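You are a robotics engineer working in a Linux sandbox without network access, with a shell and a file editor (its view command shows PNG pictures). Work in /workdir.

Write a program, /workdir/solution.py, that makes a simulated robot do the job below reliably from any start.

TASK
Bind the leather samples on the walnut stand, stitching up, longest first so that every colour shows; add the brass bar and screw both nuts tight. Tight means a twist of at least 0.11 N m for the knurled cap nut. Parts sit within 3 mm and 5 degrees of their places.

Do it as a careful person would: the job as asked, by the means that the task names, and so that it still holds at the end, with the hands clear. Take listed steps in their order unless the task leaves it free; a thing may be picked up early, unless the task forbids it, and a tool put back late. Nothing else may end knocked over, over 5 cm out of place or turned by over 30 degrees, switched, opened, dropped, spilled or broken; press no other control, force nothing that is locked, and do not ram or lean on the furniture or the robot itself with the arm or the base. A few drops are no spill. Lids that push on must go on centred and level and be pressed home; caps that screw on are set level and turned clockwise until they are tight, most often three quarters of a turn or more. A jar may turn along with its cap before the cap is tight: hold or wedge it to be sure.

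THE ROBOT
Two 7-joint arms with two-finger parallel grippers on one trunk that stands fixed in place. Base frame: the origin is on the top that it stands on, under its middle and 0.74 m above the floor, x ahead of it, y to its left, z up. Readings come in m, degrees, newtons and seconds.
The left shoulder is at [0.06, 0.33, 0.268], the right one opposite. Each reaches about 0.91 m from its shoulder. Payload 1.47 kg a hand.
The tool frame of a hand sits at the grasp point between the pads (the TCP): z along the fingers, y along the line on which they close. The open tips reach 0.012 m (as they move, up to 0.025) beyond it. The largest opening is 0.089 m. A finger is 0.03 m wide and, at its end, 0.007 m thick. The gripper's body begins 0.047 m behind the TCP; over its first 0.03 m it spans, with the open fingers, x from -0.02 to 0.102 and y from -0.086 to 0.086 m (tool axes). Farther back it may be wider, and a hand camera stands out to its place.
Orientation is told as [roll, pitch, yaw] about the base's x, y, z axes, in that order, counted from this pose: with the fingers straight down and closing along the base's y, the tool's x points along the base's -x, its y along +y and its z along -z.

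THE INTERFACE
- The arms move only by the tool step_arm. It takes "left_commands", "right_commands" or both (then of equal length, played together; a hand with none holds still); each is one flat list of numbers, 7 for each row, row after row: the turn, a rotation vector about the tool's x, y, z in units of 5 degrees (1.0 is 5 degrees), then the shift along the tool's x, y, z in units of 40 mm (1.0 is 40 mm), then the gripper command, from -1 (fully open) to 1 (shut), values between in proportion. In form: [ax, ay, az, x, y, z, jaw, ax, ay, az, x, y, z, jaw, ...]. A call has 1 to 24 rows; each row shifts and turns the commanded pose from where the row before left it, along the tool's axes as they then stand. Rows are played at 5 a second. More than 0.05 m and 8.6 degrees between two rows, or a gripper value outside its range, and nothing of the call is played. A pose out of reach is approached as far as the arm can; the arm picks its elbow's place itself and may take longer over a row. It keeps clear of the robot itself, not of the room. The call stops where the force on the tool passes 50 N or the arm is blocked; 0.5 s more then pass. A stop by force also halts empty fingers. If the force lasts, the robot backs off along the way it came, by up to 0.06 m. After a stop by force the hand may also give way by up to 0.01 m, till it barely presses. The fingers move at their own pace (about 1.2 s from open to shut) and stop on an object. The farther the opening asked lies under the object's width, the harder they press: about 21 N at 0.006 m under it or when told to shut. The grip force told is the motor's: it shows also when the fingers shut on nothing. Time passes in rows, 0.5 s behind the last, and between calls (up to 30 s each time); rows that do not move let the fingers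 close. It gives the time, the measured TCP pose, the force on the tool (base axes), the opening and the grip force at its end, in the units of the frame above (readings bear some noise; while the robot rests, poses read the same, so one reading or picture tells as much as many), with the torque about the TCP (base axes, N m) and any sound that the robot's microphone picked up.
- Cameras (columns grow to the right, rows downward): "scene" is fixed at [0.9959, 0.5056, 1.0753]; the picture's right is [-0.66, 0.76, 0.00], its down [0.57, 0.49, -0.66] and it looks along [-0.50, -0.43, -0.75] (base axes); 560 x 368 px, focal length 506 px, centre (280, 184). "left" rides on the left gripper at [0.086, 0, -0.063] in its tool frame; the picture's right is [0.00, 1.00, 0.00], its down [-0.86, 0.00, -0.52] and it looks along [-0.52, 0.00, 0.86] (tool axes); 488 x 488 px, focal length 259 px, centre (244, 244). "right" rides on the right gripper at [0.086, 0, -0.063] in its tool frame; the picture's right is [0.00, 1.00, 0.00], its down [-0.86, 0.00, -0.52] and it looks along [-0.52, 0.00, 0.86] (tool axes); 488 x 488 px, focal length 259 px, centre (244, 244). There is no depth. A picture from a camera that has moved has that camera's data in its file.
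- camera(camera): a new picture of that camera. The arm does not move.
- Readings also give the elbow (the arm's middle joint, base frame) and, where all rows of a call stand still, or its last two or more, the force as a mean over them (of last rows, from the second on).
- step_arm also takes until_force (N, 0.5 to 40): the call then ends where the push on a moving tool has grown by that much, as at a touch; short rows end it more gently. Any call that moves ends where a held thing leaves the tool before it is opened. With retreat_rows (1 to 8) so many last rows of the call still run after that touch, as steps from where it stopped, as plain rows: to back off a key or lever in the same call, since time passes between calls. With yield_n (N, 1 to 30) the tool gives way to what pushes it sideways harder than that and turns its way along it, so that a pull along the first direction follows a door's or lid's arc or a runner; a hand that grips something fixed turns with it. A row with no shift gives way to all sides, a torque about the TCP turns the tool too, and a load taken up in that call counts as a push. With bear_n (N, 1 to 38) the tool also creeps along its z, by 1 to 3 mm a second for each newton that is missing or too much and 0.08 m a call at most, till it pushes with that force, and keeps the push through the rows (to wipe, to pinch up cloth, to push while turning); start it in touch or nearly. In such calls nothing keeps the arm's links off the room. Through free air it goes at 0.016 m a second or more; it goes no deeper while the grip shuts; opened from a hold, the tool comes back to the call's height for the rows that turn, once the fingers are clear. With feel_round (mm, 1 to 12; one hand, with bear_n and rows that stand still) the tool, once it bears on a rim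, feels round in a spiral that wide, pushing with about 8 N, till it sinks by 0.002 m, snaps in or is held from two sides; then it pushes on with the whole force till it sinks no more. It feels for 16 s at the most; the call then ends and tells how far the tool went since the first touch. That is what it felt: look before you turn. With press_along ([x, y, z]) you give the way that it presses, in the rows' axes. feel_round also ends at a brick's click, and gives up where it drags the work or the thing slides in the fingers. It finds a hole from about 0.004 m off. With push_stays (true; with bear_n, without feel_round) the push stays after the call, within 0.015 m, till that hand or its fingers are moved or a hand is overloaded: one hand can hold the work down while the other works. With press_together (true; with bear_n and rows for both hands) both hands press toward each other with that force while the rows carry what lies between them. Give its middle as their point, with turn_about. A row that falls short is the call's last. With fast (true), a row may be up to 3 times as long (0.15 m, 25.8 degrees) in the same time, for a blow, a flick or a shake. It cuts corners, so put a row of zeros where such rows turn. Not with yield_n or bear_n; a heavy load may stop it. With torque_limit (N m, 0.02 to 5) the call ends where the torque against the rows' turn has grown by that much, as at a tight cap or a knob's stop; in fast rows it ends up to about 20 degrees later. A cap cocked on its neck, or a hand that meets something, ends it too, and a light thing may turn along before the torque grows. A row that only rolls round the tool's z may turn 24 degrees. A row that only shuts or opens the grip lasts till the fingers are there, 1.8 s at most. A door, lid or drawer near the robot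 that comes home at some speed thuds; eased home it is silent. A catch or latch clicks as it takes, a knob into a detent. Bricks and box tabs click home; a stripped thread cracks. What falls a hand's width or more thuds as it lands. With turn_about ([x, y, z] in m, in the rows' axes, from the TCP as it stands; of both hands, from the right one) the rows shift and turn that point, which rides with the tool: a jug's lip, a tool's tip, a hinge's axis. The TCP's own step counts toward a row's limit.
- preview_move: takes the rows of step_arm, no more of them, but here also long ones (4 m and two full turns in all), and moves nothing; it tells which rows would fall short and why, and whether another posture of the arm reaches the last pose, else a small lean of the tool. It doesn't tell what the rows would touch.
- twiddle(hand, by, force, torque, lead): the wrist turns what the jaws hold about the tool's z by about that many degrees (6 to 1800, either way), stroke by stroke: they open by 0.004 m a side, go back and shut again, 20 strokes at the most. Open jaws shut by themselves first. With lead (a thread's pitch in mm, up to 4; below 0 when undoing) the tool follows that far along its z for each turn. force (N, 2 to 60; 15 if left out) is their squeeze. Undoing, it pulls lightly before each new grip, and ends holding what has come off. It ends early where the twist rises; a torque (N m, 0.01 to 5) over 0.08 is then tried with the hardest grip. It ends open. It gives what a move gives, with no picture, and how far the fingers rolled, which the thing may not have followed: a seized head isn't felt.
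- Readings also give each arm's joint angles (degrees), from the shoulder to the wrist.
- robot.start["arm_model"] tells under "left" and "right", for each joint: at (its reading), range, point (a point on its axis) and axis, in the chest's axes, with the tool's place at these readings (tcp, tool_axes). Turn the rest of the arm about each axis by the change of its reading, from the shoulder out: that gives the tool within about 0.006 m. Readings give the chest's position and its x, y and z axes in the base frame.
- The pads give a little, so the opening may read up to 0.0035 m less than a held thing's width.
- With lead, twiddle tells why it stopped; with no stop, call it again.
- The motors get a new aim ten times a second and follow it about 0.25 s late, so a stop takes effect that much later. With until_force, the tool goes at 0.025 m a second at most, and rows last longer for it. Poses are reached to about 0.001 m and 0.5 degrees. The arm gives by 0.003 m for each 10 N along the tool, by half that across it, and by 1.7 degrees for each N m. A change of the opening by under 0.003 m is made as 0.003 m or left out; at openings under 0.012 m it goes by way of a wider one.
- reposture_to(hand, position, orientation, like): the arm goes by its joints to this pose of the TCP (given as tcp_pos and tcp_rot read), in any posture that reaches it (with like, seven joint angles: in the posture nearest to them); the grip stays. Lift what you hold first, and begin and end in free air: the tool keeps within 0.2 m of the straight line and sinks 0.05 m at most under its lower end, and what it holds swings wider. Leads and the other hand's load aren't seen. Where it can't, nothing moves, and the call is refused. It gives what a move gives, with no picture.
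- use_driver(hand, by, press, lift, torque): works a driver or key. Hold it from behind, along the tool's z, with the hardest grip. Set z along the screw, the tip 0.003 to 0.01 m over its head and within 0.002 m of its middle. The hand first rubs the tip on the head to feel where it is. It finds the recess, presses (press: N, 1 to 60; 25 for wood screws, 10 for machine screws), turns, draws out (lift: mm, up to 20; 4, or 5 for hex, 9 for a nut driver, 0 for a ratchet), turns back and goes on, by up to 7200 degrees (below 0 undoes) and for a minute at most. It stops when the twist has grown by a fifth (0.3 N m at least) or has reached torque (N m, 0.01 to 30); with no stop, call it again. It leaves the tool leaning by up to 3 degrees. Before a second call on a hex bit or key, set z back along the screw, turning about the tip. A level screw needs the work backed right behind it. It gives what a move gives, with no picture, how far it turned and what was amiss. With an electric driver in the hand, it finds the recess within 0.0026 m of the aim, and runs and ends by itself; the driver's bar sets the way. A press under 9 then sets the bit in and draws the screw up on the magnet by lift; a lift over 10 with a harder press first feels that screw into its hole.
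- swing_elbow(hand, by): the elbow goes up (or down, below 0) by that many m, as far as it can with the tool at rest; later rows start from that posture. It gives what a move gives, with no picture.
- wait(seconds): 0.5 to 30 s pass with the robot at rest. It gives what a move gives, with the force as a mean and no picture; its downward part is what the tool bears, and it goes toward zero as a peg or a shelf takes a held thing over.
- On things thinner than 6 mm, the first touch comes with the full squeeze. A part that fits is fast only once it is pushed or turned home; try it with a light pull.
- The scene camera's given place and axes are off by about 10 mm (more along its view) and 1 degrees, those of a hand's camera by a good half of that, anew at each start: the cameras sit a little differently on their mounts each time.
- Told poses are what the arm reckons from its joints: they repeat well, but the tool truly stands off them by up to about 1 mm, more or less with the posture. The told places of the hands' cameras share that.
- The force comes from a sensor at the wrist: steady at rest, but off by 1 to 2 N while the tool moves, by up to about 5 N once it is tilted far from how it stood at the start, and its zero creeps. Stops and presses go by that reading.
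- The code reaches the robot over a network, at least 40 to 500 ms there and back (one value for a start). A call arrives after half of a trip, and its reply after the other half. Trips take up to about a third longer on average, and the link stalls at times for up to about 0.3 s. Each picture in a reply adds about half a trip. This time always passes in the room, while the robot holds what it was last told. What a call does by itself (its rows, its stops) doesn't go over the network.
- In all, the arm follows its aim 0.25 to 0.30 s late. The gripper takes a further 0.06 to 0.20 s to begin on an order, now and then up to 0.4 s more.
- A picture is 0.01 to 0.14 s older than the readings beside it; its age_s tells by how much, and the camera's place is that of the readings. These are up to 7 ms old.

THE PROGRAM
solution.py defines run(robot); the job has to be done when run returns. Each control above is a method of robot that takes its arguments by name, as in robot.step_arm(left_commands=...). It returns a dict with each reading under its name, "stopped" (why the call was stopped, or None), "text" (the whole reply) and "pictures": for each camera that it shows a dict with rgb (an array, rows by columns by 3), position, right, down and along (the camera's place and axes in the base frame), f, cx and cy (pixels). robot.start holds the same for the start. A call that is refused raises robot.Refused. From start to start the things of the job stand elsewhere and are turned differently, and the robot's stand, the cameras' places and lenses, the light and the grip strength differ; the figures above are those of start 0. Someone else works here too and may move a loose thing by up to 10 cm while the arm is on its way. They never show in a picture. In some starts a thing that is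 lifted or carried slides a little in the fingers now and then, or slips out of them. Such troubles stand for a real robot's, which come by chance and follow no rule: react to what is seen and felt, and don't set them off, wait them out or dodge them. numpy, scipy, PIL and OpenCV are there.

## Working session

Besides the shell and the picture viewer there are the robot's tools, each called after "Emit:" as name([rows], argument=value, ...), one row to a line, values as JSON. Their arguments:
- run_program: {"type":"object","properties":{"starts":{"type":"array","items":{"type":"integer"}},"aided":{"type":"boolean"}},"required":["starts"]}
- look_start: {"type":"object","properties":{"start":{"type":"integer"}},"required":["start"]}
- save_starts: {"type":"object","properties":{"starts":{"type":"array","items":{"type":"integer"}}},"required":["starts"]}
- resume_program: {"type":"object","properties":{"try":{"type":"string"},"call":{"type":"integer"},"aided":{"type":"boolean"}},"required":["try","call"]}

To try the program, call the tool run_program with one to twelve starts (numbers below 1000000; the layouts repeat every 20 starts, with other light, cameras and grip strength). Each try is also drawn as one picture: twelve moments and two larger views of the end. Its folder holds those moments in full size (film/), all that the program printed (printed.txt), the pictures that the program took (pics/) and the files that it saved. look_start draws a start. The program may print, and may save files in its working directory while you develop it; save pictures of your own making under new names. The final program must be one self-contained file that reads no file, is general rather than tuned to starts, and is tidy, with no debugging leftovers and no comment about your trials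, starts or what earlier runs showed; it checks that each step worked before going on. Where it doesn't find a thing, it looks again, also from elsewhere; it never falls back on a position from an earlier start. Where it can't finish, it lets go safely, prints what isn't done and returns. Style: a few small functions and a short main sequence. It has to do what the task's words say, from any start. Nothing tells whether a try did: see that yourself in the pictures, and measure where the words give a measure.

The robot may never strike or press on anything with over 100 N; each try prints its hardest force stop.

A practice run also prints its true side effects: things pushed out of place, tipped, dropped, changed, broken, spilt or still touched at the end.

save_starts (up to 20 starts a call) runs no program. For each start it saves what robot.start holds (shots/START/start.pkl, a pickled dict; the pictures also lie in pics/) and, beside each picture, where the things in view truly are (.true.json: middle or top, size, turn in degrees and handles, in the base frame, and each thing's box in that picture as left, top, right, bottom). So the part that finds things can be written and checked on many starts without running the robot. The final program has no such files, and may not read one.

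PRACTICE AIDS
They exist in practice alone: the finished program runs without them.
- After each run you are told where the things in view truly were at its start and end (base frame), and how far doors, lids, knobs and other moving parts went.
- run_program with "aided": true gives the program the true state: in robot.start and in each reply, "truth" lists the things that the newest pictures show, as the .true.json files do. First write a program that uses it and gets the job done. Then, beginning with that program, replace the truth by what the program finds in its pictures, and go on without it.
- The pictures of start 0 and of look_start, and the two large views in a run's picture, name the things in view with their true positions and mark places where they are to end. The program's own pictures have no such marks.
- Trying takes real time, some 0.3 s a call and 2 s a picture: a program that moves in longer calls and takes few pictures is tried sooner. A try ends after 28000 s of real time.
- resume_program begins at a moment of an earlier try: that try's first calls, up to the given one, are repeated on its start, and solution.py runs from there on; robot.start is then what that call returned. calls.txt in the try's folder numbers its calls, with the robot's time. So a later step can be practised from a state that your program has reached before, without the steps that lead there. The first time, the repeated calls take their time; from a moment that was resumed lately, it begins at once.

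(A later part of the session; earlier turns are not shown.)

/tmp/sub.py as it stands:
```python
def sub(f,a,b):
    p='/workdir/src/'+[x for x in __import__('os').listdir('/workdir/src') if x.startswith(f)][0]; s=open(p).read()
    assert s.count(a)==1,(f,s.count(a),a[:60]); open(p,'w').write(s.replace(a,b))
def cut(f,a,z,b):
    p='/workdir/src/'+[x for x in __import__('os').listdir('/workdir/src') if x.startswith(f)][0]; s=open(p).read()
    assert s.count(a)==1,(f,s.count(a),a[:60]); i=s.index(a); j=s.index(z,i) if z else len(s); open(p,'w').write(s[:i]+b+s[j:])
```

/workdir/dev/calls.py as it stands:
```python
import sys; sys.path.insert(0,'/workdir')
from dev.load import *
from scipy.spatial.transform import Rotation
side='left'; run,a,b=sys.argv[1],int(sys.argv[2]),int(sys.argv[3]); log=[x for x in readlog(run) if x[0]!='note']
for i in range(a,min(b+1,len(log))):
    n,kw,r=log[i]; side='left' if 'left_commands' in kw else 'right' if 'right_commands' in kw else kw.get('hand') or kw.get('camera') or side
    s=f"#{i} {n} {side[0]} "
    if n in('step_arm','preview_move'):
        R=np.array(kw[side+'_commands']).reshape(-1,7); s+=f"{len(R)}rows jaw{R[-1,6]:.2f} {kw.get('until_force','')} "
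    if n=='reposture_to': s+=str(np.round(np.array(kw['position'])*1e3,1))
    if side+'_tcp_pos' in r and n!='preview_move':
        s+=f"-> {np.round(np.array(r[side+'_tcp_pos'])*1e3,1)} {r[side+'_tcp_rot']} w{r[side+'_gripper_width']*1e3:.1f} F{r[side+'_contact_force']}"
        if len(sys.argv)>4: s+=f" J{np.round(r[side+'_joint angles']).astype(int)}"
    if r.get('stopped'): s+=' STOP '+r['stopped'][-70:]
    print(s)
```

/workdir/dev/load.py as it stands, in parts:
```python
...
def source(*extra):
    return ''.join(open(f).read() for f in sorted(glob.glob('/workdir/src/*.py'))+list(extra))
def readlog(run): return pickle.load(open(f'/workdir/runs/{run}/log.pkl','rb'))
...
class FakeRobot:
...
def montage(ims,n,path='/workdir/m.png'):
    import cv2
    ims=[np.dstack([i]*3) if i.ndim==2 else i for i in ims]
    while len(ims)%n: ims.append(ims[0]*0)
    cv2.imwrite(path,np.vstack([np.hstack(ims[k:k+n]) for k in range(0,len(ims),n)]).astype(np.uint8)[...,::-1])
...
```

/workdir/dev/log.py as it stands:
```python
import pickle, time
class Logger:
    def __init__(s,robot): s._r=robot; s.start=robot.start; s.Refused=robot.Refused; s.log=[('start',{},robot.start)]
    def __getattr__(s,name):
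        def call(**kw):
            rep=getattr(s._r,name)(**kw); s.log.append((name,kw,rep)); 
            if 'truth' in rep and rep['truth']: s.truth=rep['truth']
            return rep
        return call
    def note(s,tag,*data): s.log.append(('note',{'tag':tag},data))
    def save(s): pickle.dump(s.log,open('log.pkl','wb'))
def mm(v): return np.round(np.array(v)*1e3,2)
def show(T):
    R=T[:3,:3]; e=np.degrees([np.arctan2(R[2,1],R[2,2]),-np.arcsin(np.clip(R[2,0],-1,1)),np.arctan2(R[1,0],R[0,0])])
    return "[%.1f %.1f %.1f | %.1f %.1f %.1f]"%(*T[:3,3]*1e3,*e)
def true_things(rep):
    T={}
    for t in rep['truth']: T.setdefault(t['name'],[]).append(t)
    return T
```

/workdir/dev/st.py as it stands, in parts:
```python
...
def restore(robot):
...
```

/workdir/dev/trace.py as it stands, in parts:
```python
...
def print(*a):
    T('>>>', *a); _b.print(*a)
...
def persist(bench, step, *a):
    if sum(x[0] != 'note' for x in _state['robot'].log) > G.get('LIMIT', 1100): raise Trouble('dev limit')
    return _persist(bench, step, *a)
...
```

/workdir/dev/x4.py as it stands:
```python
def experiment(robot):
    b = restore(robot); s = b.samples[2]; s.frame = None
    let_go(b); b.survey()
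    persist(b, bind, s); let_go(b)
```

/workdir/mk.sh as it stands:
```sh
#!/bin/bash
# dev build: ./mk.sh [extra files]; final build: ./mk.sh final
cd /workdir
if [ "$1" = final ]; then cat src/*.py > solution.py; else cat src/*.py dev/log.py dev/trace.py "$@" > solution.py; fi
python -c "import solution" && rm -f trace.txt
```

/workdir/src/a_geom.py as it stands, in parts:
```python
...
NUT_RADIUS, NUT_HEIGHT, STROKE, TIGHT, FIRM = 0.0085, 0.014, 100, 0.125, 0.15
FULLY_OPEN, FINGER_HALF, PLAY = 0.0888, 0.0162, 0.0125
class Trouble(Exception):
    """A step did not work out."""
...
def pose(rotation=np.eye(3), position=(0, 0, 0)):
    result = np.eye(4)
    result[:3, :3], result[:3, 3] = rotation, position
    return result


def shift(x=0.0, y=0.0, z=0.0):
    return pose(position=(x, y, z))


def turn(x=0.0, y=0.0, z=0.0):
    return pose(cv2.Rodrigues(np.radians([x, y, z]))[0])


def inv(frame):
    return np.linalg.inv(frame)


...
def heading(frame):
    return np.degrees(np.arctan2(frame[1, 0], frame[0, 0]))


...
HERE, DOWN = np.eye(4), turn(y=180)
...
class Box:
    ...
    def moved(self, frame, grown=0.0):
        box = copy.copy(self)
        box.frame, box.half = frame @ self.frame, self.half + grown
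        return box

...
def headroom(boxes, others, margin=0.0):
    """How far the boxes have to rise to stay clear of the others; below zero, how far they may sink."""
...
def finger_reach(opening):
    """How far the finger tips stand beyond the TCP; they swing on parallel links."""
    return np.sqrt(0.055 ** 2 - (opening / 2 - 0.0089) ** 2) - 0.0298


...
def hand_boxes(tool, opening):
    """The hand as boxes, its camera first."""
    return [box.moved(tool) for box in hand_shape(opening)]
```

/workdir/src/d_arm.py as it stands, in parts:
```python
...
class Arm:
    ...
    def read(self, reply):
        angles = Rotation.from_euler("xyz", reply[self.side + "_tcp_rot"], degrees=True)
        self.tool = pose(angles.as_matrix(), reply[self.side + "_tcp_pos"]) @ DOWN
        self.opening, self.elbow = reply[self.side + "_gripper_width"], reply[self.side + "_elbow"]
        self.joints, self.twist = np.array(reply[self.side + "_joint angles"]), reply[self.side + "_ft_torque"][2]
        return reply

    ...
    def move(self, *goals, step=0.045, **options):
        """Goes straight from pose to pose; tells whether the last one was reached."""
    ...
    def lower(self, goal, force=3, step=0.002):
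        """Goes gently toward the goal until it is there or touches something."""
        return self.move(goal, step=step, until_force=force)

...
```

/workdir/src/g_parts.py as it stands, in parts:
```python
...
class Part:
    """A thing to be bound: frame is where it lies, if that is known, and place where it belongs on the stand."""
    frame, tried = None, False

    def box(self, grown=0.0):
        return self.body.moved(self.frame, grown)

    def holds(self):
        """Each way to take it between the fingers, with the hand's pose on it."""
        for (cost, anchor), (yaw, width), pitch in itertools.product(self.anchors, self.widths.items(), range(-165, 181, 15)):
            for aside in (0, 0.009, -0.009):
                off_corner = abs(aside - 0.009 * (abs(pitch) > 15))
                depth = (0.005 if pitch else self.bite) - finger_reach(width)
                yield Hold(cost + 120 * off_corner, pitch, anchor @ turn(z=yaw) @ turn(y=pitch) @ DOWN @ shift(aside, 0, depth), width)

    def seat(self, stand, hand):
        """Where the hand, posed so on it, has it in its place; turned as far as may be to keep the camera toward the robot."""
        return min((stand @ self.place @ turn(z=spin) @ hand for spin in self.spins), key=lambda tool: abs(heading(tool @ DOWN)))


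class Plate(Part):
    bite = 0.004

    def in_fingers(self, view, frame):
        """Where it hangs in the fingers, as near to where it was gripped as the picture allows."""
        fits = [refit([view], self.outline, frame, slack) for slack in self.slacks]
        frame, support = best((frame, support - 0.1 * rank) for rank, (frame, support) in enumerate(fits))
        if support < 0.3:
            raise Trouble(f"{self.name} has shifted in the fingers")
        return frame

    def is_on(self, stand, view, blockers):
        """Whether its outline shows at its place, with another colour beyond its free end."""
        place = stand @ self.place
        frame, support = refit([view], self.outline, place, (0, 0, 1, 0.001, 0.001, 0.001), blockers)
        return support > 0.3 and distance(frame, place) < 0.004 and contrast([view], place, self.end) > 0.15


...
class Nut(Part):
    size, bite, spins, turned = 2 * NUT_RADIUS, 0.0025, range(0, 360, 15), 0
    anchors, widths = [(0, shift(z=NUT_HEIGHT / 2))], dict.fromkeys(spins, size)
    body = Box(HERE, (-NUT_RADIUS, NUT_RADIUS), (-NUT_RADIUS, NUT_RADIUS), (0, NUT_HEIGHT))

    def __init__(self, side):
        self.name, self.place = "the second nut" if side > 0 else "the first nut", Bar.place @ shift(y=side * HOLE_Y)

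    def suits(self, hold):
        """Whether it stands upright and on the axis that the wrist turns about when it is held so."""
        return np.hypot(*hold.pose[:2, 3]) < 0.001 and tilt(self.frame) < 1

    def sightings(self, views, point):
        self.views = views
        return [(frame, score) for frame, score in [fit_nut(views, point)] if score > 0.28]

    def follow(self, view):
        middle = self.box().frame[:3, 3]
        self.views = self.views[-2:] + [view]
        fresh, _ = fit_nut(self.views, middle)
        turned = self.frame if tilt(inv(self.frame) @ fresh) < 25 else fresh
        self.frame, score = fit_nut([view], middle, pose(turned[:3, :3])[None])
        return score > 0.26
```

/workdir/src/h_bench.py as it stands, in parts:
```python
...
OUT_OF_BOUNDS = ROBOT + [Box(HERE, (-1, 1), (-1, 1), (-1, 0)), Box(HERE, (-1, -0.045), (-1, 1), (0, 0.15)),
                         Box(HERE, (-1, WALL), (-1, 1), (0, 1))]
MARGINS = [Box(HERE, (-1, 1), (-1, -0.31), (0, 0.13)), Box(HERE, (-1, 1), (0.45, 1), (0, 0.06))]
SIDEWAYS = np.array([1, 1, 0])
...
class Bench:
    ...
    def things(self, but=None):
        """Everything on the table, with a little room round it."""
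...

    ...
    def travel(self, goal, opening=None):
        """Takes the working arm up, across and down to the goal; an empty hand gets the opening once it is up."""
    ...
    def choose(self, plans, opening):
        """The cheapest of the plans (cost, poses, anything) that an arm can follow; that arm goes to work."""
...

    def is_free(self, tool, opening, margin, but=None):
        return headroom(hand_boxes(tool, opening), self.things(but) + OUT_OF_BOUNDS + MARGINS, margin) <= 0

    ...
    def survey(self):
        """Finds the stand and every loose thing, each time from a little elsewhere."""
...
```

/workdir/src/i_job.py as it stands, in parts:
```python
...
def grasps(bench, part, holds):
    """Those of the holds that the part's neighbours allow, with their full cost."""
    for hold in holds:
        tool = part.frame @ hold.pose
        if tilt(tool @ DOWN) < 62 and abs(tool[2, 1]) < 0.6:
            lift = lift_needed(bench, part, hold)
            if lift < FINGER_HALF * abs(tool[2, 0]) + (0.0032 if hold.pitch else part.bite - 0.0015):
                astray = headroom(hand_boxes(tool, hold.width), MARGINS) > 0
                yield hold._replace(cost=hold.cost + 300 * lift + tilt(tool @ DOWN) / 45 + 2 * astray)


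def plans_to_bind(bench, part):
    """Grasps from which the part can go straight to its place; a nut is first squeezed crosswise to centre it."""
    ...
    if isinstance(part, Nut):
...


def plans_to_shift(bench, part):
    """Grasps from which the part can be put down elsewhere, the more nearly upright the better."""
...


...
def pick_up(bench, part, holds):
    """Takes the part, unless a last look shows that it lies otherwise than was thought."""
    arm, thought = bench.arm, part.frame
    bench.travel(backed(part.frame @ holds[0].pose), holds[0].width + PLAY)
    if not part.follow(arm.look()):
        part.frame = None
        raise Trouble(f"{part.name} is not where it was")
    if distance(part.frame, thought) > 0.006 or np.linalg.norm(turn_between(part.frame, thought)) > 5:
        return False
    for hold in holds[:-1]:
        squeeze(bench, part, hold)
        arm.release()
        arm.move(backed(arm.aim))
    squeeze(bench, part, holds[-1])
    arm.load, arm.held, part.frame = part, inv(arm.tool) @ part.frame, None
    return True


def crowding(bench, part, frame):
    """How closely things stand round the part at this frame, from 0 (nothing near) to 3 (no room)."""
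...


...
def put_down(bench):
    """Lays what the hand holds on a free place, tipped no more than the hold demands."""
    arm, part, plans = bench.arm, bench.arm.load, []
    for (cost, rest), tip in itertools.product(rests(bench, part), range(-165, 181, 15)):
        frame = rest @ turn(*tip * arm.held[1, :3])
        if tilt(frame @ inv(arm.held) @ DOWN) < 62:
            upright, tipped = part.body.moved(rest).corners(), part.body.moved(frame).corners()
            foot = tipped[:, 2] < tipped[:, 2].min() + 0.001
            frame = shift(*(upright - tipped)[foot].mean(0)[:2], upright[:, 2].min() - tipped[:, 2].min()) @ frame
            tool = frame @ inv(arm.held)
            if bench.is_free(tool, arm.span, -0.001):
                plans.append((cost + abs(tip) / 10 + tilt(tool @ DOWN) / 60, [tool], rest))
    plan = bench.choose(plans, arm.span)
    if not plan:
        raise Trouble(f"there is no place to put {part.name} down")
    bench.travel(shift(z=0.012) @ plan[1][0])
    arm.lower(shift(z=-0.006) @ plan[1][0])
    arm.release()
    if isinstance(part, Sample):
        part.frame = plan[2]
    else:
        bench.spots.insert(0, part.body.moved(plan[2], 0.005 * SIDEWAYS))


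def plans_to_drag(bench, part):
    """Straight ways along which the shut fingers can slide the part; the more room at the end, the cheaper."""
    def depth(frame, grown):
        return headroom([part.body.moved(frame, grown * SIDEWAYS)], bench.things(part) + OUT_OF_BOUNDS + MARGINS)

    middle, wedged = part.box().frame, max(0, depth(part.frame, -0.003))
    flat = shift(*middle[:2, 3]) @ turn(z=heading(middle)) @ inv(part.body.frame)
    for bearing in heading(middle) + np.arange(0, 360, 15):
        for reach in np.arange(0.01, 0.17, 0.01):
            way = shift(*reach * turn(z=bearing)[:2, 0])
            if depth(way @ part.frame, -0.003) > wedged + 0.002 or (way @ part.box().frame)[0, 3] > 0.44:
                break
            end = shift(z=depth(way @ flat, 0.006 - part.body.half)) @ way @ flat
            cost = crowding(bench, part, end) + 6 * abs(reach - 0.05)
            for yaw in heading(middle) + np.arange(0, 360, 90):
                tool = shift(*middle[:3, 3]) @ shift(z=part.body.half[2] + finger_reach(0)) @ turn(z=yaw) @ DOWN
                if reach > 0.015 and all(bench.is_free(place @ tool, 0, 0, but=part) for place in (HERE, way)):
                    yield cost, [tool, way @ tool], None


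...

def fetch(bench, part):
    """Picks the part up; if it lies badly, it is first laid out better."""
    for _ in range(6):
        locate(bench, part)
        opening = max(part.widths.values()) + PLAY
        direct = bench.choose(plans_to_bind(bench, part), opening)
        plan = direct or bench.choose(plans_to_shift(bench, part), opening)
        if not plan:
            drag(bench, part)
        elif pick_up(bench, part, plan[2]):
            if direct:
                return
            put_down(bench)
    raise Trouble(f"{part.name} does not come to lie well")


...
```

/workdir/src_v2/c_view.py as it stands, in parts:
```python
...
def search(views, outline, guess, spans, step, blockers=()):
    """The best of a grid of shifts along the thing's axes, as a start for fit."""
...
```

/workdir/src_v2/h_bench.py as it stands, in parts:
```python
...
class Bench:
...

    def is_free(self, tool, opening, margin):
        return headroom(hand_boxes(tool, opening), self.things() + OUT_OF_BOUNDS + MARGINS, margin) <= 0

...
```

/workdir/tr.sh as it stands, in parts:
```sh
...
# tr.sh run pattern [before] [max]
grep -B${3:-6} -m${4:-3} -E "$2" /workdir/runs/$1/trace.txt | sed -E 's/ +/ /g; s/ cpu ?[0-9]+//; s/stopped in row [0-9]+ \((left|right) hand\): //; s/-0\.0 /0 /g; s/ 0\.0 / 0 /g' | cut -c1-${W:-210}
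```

View /workdir/runs/026_start9/film.png

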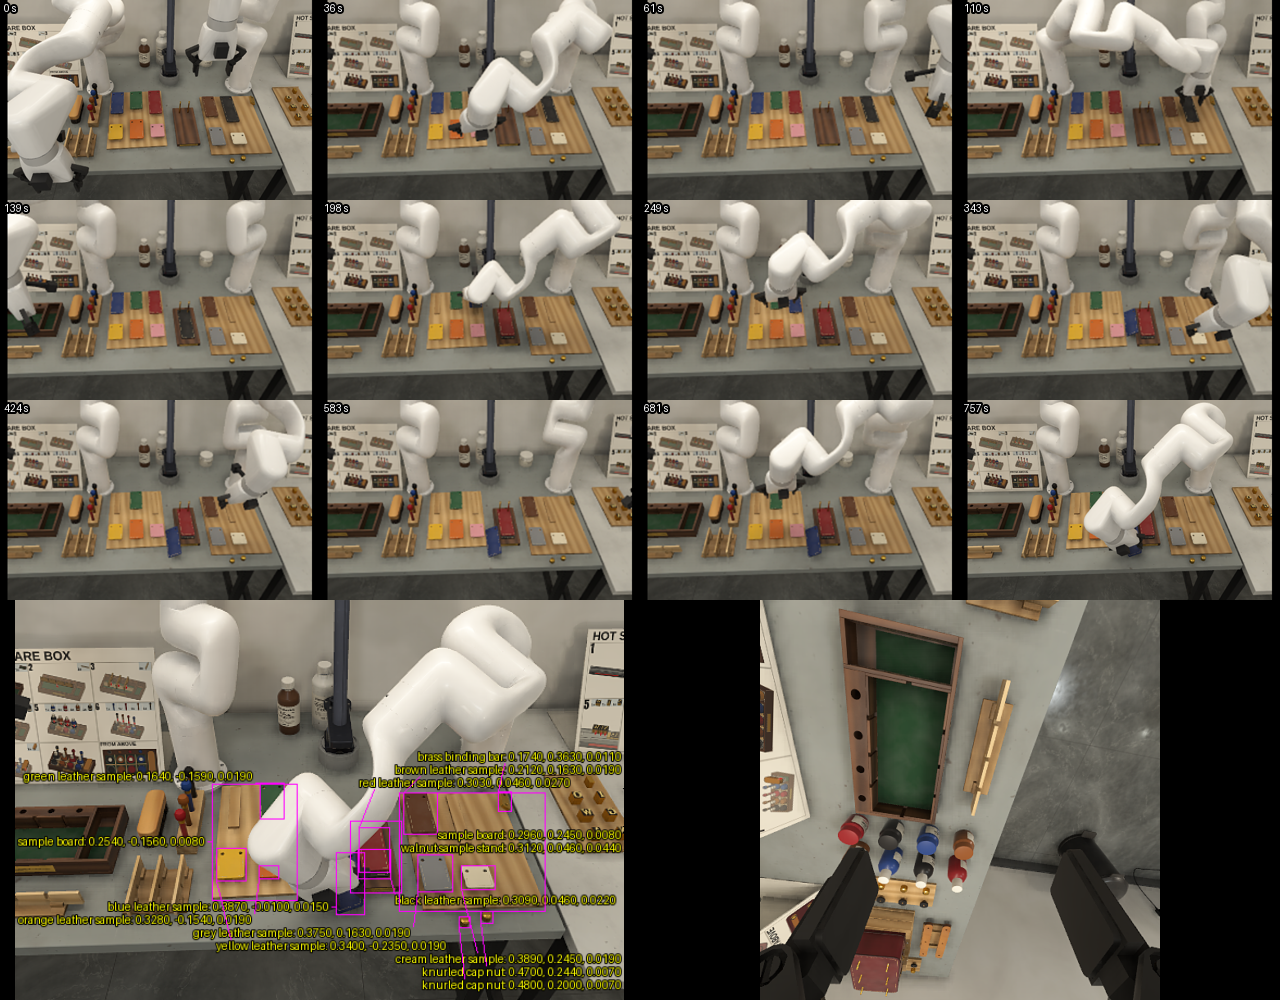

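```bash
cd /workdir && python dev/calls.py 026_start9 145 156 | cut -c1-200; grep -E "choose|pick_up|>>>|sample 3 @|refit" runs/026_start9/trace.txt | awk -F'#' '$2+0>=144' | grep -vE "refit.*\| -?0.0 -?0.0" | sed -E 's/ +/ /g; s/ cpu ?[0-9]+//' | cut -c1-150 | head -24; python - <<'EOF'
import sys; sys.path.insert(0,'/workdir')
from dev.load import *
L=[x for x in readlog('026_start9') if x[0]!='note']
ims=[]
for i,(n,kw,r) in enumerate(L):
    if n=='camera' and 143<=i<=200:
        t=[t for t in r['truth'] if 'blue' in t['name']]
        if i in (150,) or not ims or len(ims)<0: ims.append(r['pictures'][kw['camera']]['rgb'])
        if t: print(i,t[0]['centre'],t[0]['tilt'],t[0]['yaw'],t[0]['foot_top_z'])
montage(ims,2)
EOF
```

```text
#145 preview_move l 11rows jaw-1.00  
#146 step_arm l 1rows jaw-1.00  -> [ 280.3 -130.   190.4] [-0.3, 27.8, 9.9] w88.8 F[1.0, 0.1, 0.8]
#147 step_arm l 9rows jaw-0.50  -> [441.8 -30.9  72.9] [29.7, 27.4, 16.1] w66.9 F[-0.2, -0.5, 0.2]
#148 step_arm l 1rows jaw-0.50  -> [442.  -30.5  58.6] [29.8, 27.3, 16.1] w66.9 F[0.6, -0.2, 0.6]
#149 wait l -> [441.9 -30.5  58.4] [29.8, 27.3, 16.1] w66.9 F[0.5, -0.1, 0.6]
#150 camera l 
#151 step_arm l 2rows jaw-0.50  -> [442.6 -31.4  68.4] [30.8, 26.5, 16.1] w66.9 F[0.5, -0.2, 0.5]
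#152 step_arm l 3rows jaw-0.50 6 -> [441.6 -17.8  41.2] [30.8, 26.6, 16.1] w66.9 F[0.1, -0.4, 0.3]
#153 step_arm l 1rows jaw-0.01  -> [442.5 -18.5  43.1] [30.6, 26.5, 16.1] w45.1 F[0.8, -0.5, 3.1]
#154 wait l -> [442.5 -18.5  43.1] [30.6, 26.5, 16.1] w45.1 F[0.9, -0.5, 3.1]
#155 step_arm l 1rows jaw-0.30  -> [441.4 -18.5  41.9] [30.6, 26.5, 16.1] w57.9 F[0.4, -0.3, 0.2]
#156 step_arm l 2rows jaw-0.30  -> [441.5 -18.4  74.3] [30.6, 26.5, 16.0] w57.9 F[0.6, -0.3, -0.1]
[ 439.4 #144] sample 3 @[341.0 -13.1 17.8 | 26.1 0.7 1.8]
[ 439.4 #144] locate -> None sample 3 @[341.0 -13.1 17.8 | 26.1 0.7 1.8]
[ 439.4 #144] choose 0 -> left NONE
[ 439.4 #145] choose 6 -> left 5.12 [442.2 -17.4 31.7 | 150.3 -27.4 -163.9]
[ 450.0 #150] refit -> ([341.0 -12.8 16.7 | 26.6 0.4 1.6], 0.867)
[ 454.3 #153] >>> Trouble: the fingers did not close on sample 3.
[ 501.2 #189] refit -> ([339.9 -13.1 16.8 | 27.4 -0.0 1.8], 0.795)
[ 501.2 #189] sample 3 @[339.9 -13.1 16.8 | 27.4 -0.0 1.8]
[ 501.2 #189] bind . sample 3 @[339.9 -13.1 16.8 | 27.4 -0.0 1.8]
[ 501.2 #189] locate -> None sample 3 @[339.9 -13.1 16.8 | 27.4 -0.0 1.8]
[ 501.2 #189] choose 0 -> left NONE
[ 501.2 #190] choose 6 -> left 5.27 [440.8 -17.7 31.8 | 149.1 -26.3 -163.3]
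[ 508.4 #195] refit -> ([339.0 -12.7 15.6 | 27.7 -0.3 1.6], 0.782)
[ 512.7 #198] >>> Trouble: the fingers did not close on sample 3.
[ 559.6 #234] refit -> ([339.1 -13.1 16.4 | 28.3 -0.9 1.7], 0.673)
[ 559.6 #234] sample 3 @[339.1 -13.1 16.4 | 28.3 -0.9 1.7]
[ 559.6 #234] bind . sample 3 @[339.1 -13.1 16.4 | 28.3 -0.9 1.7]
[ 559.6 #234] locate -> None sample 3 @[339.1 -13.1 16.4 | 28.3 -0.9 1.7]
[ 559.6 #234] choose 0 -> left NONE
[ 559.6 #235] choose 7 -> left 5.12 [438.3 -18.1 32.8 | -147.8 -27.0 -13.7]
[ 569.5 #240] refit -> ([339.1 -12.4 16.0 | 28.4 -0.8 1.2], 0.757)
[ 574.1 #243] >>> Trouble: the fingers did not close on sample 3.
[ 622.0 #279] refit -> ([338.9 -13.1 17.0 | 28.1 -2.2 1.1], 0.642)
[ 622.0 #279] sample 3 @[338.9 -13.1 17.0 | 28.1 -2.2 1.1]
144 [0.392, -0.011, 0.015] 28 91.0 [0.0, 0.029]
150 [0.392, -0.011, 0.015] 28 91.0 [0.0, 0.029]
165 [0.39, -0.011, 0.015] 28 92.0 [0.0, 0.029]
169 [0.39, -0.011, 0.015] 28 92.0 [0.0, 0.029]
173 [0.39, -0.011, 0.015] 28 92.0 [0.0, 0.029]
177 [0.39, -0.011, 0.015] 28 92.0 [0.0, 0.029]
181 [0.39, -0.011, 0.015] 28 92.0 [0.0, 0.029]
185 [0.39, -0.011, 0.015] 28 92.0 [0.0, 0.029]
189 [0.39, -0.011, 0.015] 28 92.0 [0.0, 0.029]
195 [0.39, -0.011, 0.015] 28 92.0 [0.0, 0.029]
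```

View /workdir/m.png

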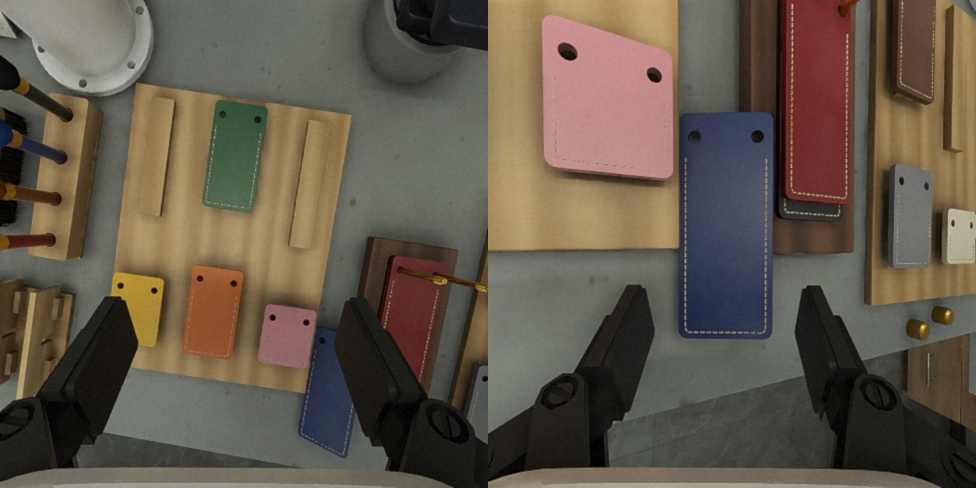

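```bash
cd /workdir && cat > dev/drops.py <<'EOF'
import sys,re,glob,os; sys.path.insert(0,'/workdir')
from dev.load import *
COL=['black','red','blue','brown','green','orange','grey','yellow','pink','cream']
for p in sorted(sum([glob.glob(f'/workdir/runs/{a}*/trace.txt') for a in sys.argv[1:]],[])):
    run=p.split('/')[-2]; L=None
    for l in open(p):
        m=re.search(r'#(\d+).*>>> Trouble: (sample (\d+)|the bar|the \w+ nut) (slipped|has shifted|does not show|does not go|fell)',l)
        if not m or not os.path.exists(p[:-9]+'log.pkl'): continue
        L=L or [x for x in readlog(run) if x[0]!='note']; i=int(m.group(1)); word=COL[int(m.group(3))-1] if m.group(3) else 'bar' if 'bar' in m.group(2) else 'nut'
        side=[s for s in ('left','right') if s+'_commands' in L[i][1]]
        seen=[t for n,kw,r in L[i:i+45] for t in (r.get('truth') or []) if word in t['name'] and n=='camera']
        t=seen[-1] if seen else None
        print(run,i,m.group(2),m.group(4),'hand',side and np.round(L[i][2][side[0]+'_tcp_pos'],3),'->',t and (t['centre'],'yaw',t['yaw'],'tilt',t['tilt'],t['foot_top_z']))
EOF
python dev/drops.py 018 019 020 021
```

```text
018_start4 480 sample 9 does not go hand [0.188 0.044 0.107] -> ([0.347, -0.077, 0.019], 'yaw', 91.0, 'tilt', 0, [0.016, 0.021])
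019_start0 221 sample 5 slipped hand [ 0.278 -0.05   0.094] -> ([0.267, -0.083, 0.017], 'yaw', 87.0, 'tilt', 15, [0.008, 0.027])
019_start13 222 sample 5 slipped hand [0.295 0.067 0.068] -> ([0.295, 0.061, 0.042], 'yaw', 84.0, 'tilt', 0, [0.039, 0.044])
019_start13 715 the second nut does not go hand [0.26  0.085 0.12 ] -> ([0.277, -0.068, 0.015], 'yaw', 100.0, 'tilt', 0, [0.008, 0.022])
019_start5 488 the bar does not go hand [0.218 0.067 0.113] -> ([0.363, -0.122, 0.012], 'yaw', -1.0, 'tilt', 0, [0.008, 0.016])
019_start5 629 the bar does not go hand [0.216 0.066 0.11 ] -> ([0.366, 0.318, 0.012], 'yaw', -179.0, 'tilt', 0, [0.008, 0.016])
019_start5 757 the bar slipped hand [0.342 0.19  0.074] -> ([0.347, 0.205, 0.012], 'yaw', 71.0, 'tilt', 0, [0.008, 0.016])
019_start6 425 the bar does not go hand [0.155 0.066 0.11 ] -> ([0.333, -0.084, 0.012], 'yaw', -90.0, 'tilt', 0, [0.008, 0.016])
019_start6 841 the second nut does not go hand [0.168 0.087 0.119] -> ([0.336, -0.114, 0.015], 'yaw', 146.0, 'tilt', 0, [0.008, 0.022])
019_start7 518 the bar slipped hand [0.078 0.146 0.051] -> ([0.075, 0.148, 0.004], 'yaw', -140.0, 'tilt', 0, [0.0, 0.008])
019_start8 688 the bar slipped hand [0.136 0.141 0.058] -> None
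021_start14 109 sample 2 slipped hand [0.37  0.049 0.055] -> ([0.368, 0.047, 0.027], 'yaw', -91.0, 'tilt', 0, [0.024, 0.029])
021_start19 371 the bar slipped hand [0.448 0.275 0.065] -> ([0.455, 0.308, 0.011], 'yaw', 175.0, 'tilt', 15, [0.0, 0.022])
021_start8 382 sample 10 slipped hand [0.235 0.048 0.102] -> ([0.235, 0.049, 0.066], 'yaw', 89.0, 'tilt', 0, [0.064, 0.069])
021_start8 515 the bar slipped hand [0.098 0.159 0.057] -> ([0.092, 0.16, 0.004], 'yaw', 31.0, 'tilt', 180, [0.0, 0.008])
021_start8 660 the first nut slipped hand [0.426 0.244 0.068] -> ([0.436, 0.278, 0.015], 'yaw', -136.0, 'tilt', 0, [0.008, 0.022])
021_start9 177 sample 3 slipped hand [0.327 0.046 0.128] -> ([0.342, -0.01, 0.015], 'yaw', 92.0, 'tilt', 29, [0.0, 0.03])
```

```bash
cd /workdir && cat > /tmp/e4.py <<'EOF'
exec(open('/tmp/sub.py').read())
cut('i_','def plans_to_drag','def fetch','''def awkwardness(bench, part, middle):
    """How hard the part would be to pick up if its middle came to lie over this point."""
    part = copy.copy(part)
    frame = shift(*middle[:2, 3]) @ turn(z=heading(middle)) @ inv(part.body.frame)
    part.frame = shift(z=headroom([part.body.moved(frame, (0.006 - part.body.half) * SIDEWAYS)], bench.things())) @ frame
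    if headroom([part.box(-0.004 * SIDEWAYS)], bench.things()) > 0.002:
        return 5
    graspable = any(grasps(bench, part, (hold for hold in part.holds() if hold.pitch == 0)))
    return 2 * (not graspable) + crowding(bench, part, part.frame) / 3


def plans_to_drag(bench, part, frame):
    """The straight ways along which the shut fingers can slide the part, on the level or up its slope."""
    def depth(way):
        return headroom([part.body.moved(way @ frame, -0.003 * SIDEWAYS)], bench.things() + OUT_OF_BOUNDS + MARGINS)

    middle, wedged = frame @ part.body.frame, max(0, depth(HERE))
    on_top = shift(*middle[:3, 3]) @ shift(z=part.body.half[2] + finger_reach(0))
    for bearing in heading(middle) + np.arange(0, 360, 15):
        along = turn(z=bearing)[:2, 0]
        tools = [on_top @ turn(z=heading(middle) + yaw) @ DOWN for yaw in range(0, 360, 90)]
        for reach in np.arange(0, 0.25, 0.01):
            way = shift(*reach * along, np.clip(-reach * along @ middle[:2, 2] / (middle[2, 2] + 1e-9), 0, 0.01))
            tools = [tool for tool in tools if bench.is_free(way @ tool, 0, 0)]
            if not tools or depth(way) > wedged + 0.002 or (way @ middle)[0, 3] > 0.485:
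                break
            if reach:
                cost = awkwardness(bench, part, way @ middle) + 4 * abs(reach - 0.02)
                yield from ((cost, [tool, shift(*reach * along) @ tool], None) for tool in tools)


def drag(bench, part):
    """Slides a part that the fingers cannot get round to where they can, and looks for it anew."""
    frame, part.frame, part.misses = part.frame, None, 0
    plan = bench.choose(list(plans_to_drag(bench, part, frame)), 0.001)
    if not plan:
        raise Trouble(f"{part.name} is out of reach")
    arm, (start, end) = bench.arm, plan[1]
    bench.travel(shift(z=0.025) @ start, 0.001)
    arm.lower(shift(z=-0.005) @ start, step=0.005)
    arm.move(shift(*(end - start)[:3, 3]) @ arm.aim, step=0.005, bear_n=4)
    arm.move(shift(z=0.03) @ arm.aim)
    bench.survey()


''')
sub('h_','''    def is_free(self, tool, opening, margin, but=None):
        return headroom(hand_boxes(tool, opening), self.things(but) + ''','''    def is_free(self, tool, opening, margin):
        return headroom(hand_boxes(tool, opening), self.things() + ''')
sub('i_','''            if lift < FINGER_HALF * abs(tool[2, 0]) + (0.0032 if hold.pitch else part.bite - 0.0015):
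''','''            pad = Box(tool, (-0.0135, 0.0135), (0, 0), (0, finger_reach(hold.width)))
            if headroom([pad], [part.box(-part.rounding)]) > lift + 0.0013:
''')
sub('g_','''    frame, tried = None, False
''','''    frame, tried, misses = None, False, 0
''')
sub('g_','''    bite = 0.004
''','''    bite, rounding = 0.004, np.array([0.003, 0.003, 0.0025])
''')
sub('g_','''    anchors, widths = [(0, shift(z=NUT_HEIGHT / 2))], dict.fromkeys(spins, size)
''','''    anchors, widths = [(0, shift(z=NUT_HEIGHT / 2))], dict.fromkeys(spins, size)
    rounding = np.array([0.008, 0.008, 0.006])
''')
sub('i_','''    for hold in holds[:-1]:
''','''    part.misses += 1
    for hold in holds[:-1]:
''')
sub('i_','arm.load, arm.held, part.frame = part, inv(arm.tool) @ part.frame, None','arm.load, arm.held, part.frame, part.misses = part, inv(arm.tool) @ part.frame, None, 0')
sub('i_','''        if not plan:
            drag(bench, part)''','''        if not plan or part.misses > 1:
            drag(bench, part)''')
EOF
python /tmp/e4.py; ./mk.sh dev/st.py dev/x4.py; cat > /tmp/t9.py <<'EOF'
import sys,re,time; sys.path.insert(0,'/workdir')
from dev.load import *
exec(source('/workdir/dev/log.py','/workdir/dev/st.py'))
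r=FakeRobot({}); r.log=[0]; b=restore(r); s=b.samples[2]
def F(x,y,z,a,p,w): return pose(Rotation.from_euler('xyz',[a,p,w],degrees=True).as_matrix(),np.array([x,y,z])/1e3)
for f in (F(291.9,-13.7,17.6,27,-0.7,1.6),F(341,-12.8,16.7,26.6,0.4,1.6),F(126,-92,19.8,15,0,2),F(126,-118,13,0,0,2),F(250,-200,26,0,0,40)):
    s.frame=f; t=time.time(); print('direct',len(plans_to_bind(b,s)),'shift',len(plans_to_shift(b,s)),end=' '); s.frame=None
    P=sorted(plans_to_drag(b,s,f),key=lambda p:p[0]); print(len(P),'%.0fs'%(time.time()-t))
    for p in P[:9:4]: print('   %.2f'%p[0],show(p[1][0]),mm((p[1][1]-p[1][0])[:3,3]))
EOF
python /tmp/t9.py
```

```text
direct 0 shift 0 234 1s
   1.15 [342.9 -11.1 43.0 | 180.0 0.0 -178.4] [139.95   3.91   0.  ]
   1.44 [342.9 -11.1 43.0 | 180.0 0.0 -178.4] [129.95   3.63   0.  ]
   3.68 [342.9 -11.1 43.0 | 180.0 0.0 -88.4] [-189.93   -5.31    0.  ]
direct 0 shift 0 130 1s
   0.95 [391.9 -10.3 41.1 | 180.0 0.0 -178.4] [89.96  2.51  0.  ]
   1.24 [391.9 -10.3 41.1 | 180.0 0.0 -178.4] [79.97  2.23  0.  ]
   5.00 [391.9 -10.3 41.1 | 180.0 0.0 -178.4] [19.17  5.71  0.  ]
direct 0 shift 0 560 3s
   0.00 [176.9 -89.6 44.4 | 180.0 0.0 -178.0] [ 4.5  19.49  0.  ]
   0.00 [176.9 -89.6 44.4 | 180.0 0.0 -178.0] [-0.7  19.99  0.  ]
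   0.00 [176.9 -89.6 44.4 | 180.0 0.0 -178.0] [-5.85 19.13  0.  ]
direct 0 shift 0 152 1s
   1.19 [177.0 -116.2 37.5 | 180.0 0.0 2.0] [-149.91   -5.23    0.  ]
   5.00 [177.0 -116.2 37.5 | 180.0 0.0 2.0] [19.13  5.85  0.  ]
   5.00 [177.0 -116.2 37.5 | 180.0 0.0 2.0] [13.64 14.63  0.  ]
direct 6 shift 78 1408 4s
   0.00 [289.1 -167.2 50.5 | 180.0 0.0 -140.0] [15.32 12.86  0.  ]
   0.00 [289.1 -167.2 50.5 | 180.0 0.0 -140.0] [11.47 16.38  0.  ]
   0.00 [289.1 -167.2 50.5 | 180.0 0.0 -140.0] [ 6.84 18.79  0.  ]
```

Emit:
resume_program(try="021_start9", call=177, aided=true)

```text
start 9: the program ran to its end; ended at 358 s after 70 calls; force stops 0; side effects: none; picture: runs/027_start9/film.png
truly, at the start (base frame, m): walnut sample stand middle [0.312, 0.046, 0.044], turned 91.0 degrees; black leather sample middle [0.228, 0.245, 0.019], turned 90.0 degrees; red leather sample middle [0.177, -0.076, 0.019], turned 92.0 degrees; blue leather sample middle [0.178, -0.24, 0.019], turned 92.0 degrees; brown leather sample middle [0.211, 0.163, 0.019], turned 90.0 degrees; green leather sample middle [0.164, -0.158, 0.019], turned 92.0 degrees; orange leather sample middle [0.328, -0.152, 0.019], turned 92.0 degrees; grey leather sample middle [0.375, 0.163, 0.019], turned 90.0 degrees; yellow leather sample middle [0.34, -0.234, 0.019], turned 92.0 degrees; pink leather sample middle [0.339, -0.07, 0.019], turned 92.0 degrees; cream leather sample middle [0.388, 0.245, 0.019], turned 90.0 degrees; brass binding bar middle [0.174, 0.363, 0.011], turned 168.0 degrees; knurled cap nut middle [0.47, 0.244, 0.007], turned -68.0 degrees; knurled cap nut middle [0.48, 0.2, 0.007], turned -19.0 degrees; short divider middle [0.391, -0.328, 0.025],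 turned -180.0 degrees; short divider middle [0.391, -0.37, 0.025], turned -180.0 degrees
truly, at the end (base frame, m): walnut sample stand middle [0.312, 0.046, 0.044], turned 91.0 degrees; black leather sample middle [0.309, 0.046, 0.022], turned 91.0 degrees; red leather sample middle [0.303, 0.047, 0.027], turned 91.0 degrees; blue leather sample middle [0.298, 0.046, 0.032], turned 91.0 degrees; brown leather sample middle [0.212, 0.163, 0.019], turned 90.0 degrees; green leather sample middle [0.164, -0.158, 0.019], turned 92.0 degrees; orange leather sample middle [0.328, -0.152, 0.019], turned 92.0 degrees; grey leather sample middle [0.375, 0.163, 0.019], turned 90.0 degrees; yellow leather sample middle [0.34, -0.234, 0.019], turned 92.0 degrees; pink leather sample middle [0.339, -0.07, 0.019], turned 92.0 degrees; cream leather sample middle [0.389, 0.245, 0.019], turned 90.0 degrees; brass binding bar middle [0.174, 0.363, 0.011], turned 168.0 degrees; knurled cap nut middle [0.47, 0.244, 0.007], turned -68.0 degrees; knurled cap nut middle [0.48, 0.2, 0.007], turned -19.0 degrees; long divider middle [0.416, -0.62, 0.025], turned 90.0 degrees; letter n type middle [0.287, 0.577, 0.02], turned 90.0 degrees
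```

```bash
cd /workdir && grep -vE "refit|sample (4|5|6|7|8|9|10) @|spot|picture" runs/027_start9/trace.txt | sed -E 's/ +/ /g; s/ cpu ?[0-9]+//' | cut -c1-190 | head -42
```

```text
[ 265.2 #0] let_go .
[ 267.7 #2] park .
[ 278.7 #7] survey .
[ 313.1 #37] follow_stand -> ([247.6 45.2 0.1 | -0.0 0.0 1.3], 0.821)
[ 313.1 #37] sample 3 @[279.4 48.0 33.9 | 0.0 -0.0 3.7]
[ 313.1 #37] survey -> None
[ 313.1 #37] bind . sample 3 @[279.4 48.0 33.9 | 0.0 -0.0 3.7]
[ 313.1 #37] locate -> None sample 3 @[279.4 48.0 33.4 | 0.0 -0.0 3.7]
[ 313.1 #38] choose 6 -> left 0.69 [330.3 51.3 49.0 | 180.0 0.0 -176.3] [298.5 46.3 49.0 | -180.0 -0.0 -178.7]
[ 323.0 #43] stitching -> 24.452
[ 327.6 #46] pick_up -> True sample 3
[ 327.6 #46] thread . sample 3
[ 332.1 #51] hover -> [297.3 46.5 51.2 | -179.7 -0.2 -178.8]
[ 340.9 #57] stopped left stopped in row 5 (left hand): the force on the tool changed by as much [296.9 46.0 51.3 | -179.8 -0.3 -178.9] goal [297.3 46.5 48.2 | -179.7 -0.2 -178.8] twist 0.01
[ 342.1 #59] choose 2 -> left 0.00 [433.5 49.1 115.1 | -180.0 -0.0 -178.8]
[ 346.1 #63] shows_in_place -> True sample 3
[ 346.1 #63] let_go .
[ 348.1 #65] park .
[ 358.2 #70] end
```

```bash
cd /workdir && python dev/state.py 021_start9 209 && ./mk.sh dev/st.py dev/x4.py
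```

```text
2 left {'left': -1.0, 'right': -1.0}
```

Emit:
resume_program(try="021_start9", call=209, aided=true)

```text
start 9: the program ran to its end; ended at 400 s after 68 calls; force stops 0; side effects: none; picture: runs/028_start9/film.png
truly, at the start (base frame, m): walnut sample stand middle [0.312, 0.046, 0.044], turned 91.0 degrees; black leather sample middle [0.228, 0.245, 0.019], turned 90.0 degrees; red leather sample middle [0.177, -0.076, 0.019], turned 92.0 degrees; blue leather sample middle [0.178, -0.24, 0.019], turned 92.0 degrees; brown leather sample middle [0.211, 0.163, 0.019], turned 90.0 degrees; green leather sample middle [0.164, -0.158, 0.019], turned 92.0 degrees; orange leather sample middle [0.328, -0.152, 0.019], turned 92.0 degrees; grey leather sample middle [0.375, 0.163, 0.019], turned 90.0 degrees; yellow leather sample middle [0.34, -0.234, 0.019], turned 92.0 degrees; pink leather sample middle [0.339, -0.07, 0.019], turned 92.0 degrees; cream leather sample middle [0.388, 0.245, 0.019], turned 90.0 degrees; brass binding bar middle [0.174, 0.363, 0.011], turned 168.0 degrees; knurled cap nut middle [0.47, 0.244, 0.007], turned -68.0 degrees; knurled cap nut middle [0.48, 0.2, 0.007], turned -19.0 degrees; short divider middle [0.391, -0.328, 0.025], turned -180.0 degrees; short divider middle [0.391, -0.37, 0.025], turned -180.0 degrees
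truly, at the end (base frame, m): walnut sample stand middle [0.312, 0.046, 0.044], turned 91.0 degrees; black leather sample middle [0.309, 0.046, 0.022], turned 91.0 degrees; red leather sample middle [0.303, 0.047, 0.027], turned 91.0 degrees; blue leather sample middle [0.298, 0.046, 0.032], turned 91.0 degrees; brown leather sample middle [0.212, 0.163, 0.019], turned 90.0 degrees; green leather sample middle [0.164, -0.158, 0.019], turned 92.0 degrees; orange leather sample middle [0.328, -0.152, 0.019], turned 92.0 degrees; grey leather sample middle [0.375, 0.163, 0.019], turned 90.0 degrees; yellow leather sample middle [0.34, -0.234, 0.019], turned 92.0 degrees; pink leather sample middle [0.339, -0.07, 0.019], turned 92.0 degrees; cream leather sample middle [0.389, 0.245, 0.019], turned 90.0 degrees; brass binding bar middle [0.174, 0.363, 0.011], turned 168.0 degrees; knurled cap nut middle [0.47, 0.244, 0.007], turned -68.0 degrees; knurled cap nut middle [0.48, 0.2, 0.007], turned -19.0 degrees; long divider middle [0.416, -0.62, 0.025], turned 90.0 degrees; letter n type middle [0.287, 0.577, 0.02], turned 90.0 degrees
```

```bash
cd /workdir && grep -vE "refit|sample (4|5|6|7|8|9|10) @|spot|picture" runs/028_start9/trace.txt | sed -E 's/ +/ /g; s/ cpu ?[0-9]+//' | cut -c1-190 | head -42
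```

```text
[ 308.3 #0] let_go .
[ 310.4 #2] park .
[ 321.4 #6] survey .
[ 355.7 #36] follow_stand -> ([247.5 45.0 0.1 | -0.0 0.0 1.3], 0.848)
[ 355.7 #36] sample 3 @[279.4 47.9 33.8 | -0.0 -0.0 3.7]
[ 355.7 #36] survey -> None
[ 355.7 #36] bind . sample 3 @[279.4 47.9 33.8 | -0.0 -0.0 3.7]
[ 355.7 #36] locate -> None sample 3 @[279.4 47.9 33.4 | -0.0 -0.0 3.7]
[ 355.7 #37] choose 6 -> left 0.69 [330.3 51.1 49.0 | -180.0 0.0 -176.3] [298.5 46.2 49.0 | -180.0 -0.0 -178.7]
[ 365.8 #42] stitching -> 26.152
[ 370.3 #45] pick_up -> True sample 3
[ 370.3 #45] thread . sample 3
[ 374.9 #50] hover -> [297.5 46.2 51.0 | 179.8 0.3 -178.9]
[ 383.6 #56] stopped left stopped in row 5 (left hand): the force on the tool changed by as much [297.9 46.1 51.5 | 179.8 0.5 -179.1] goal [297.5 46.2 48.0 | 179.8 0.3 -178.9] twist 0.0
[ 384.8 #58] choose 2 -> left 0.00 [433.2 49.1 115.2 | 180.0 -0.0 -178.8]
[ 388.8 #62] shows_in_place -> True sample 3
[ 388.8 #62] let_go .
[ 390.9 #64] park .
[ 400.1 #68] end
```

```bash
cd /workdir && sed -i "s/'LIMIT', 1100/'LIMIT', 1500/g" dev/trace.py && ./mk.sh
```

```text
(no output)
```

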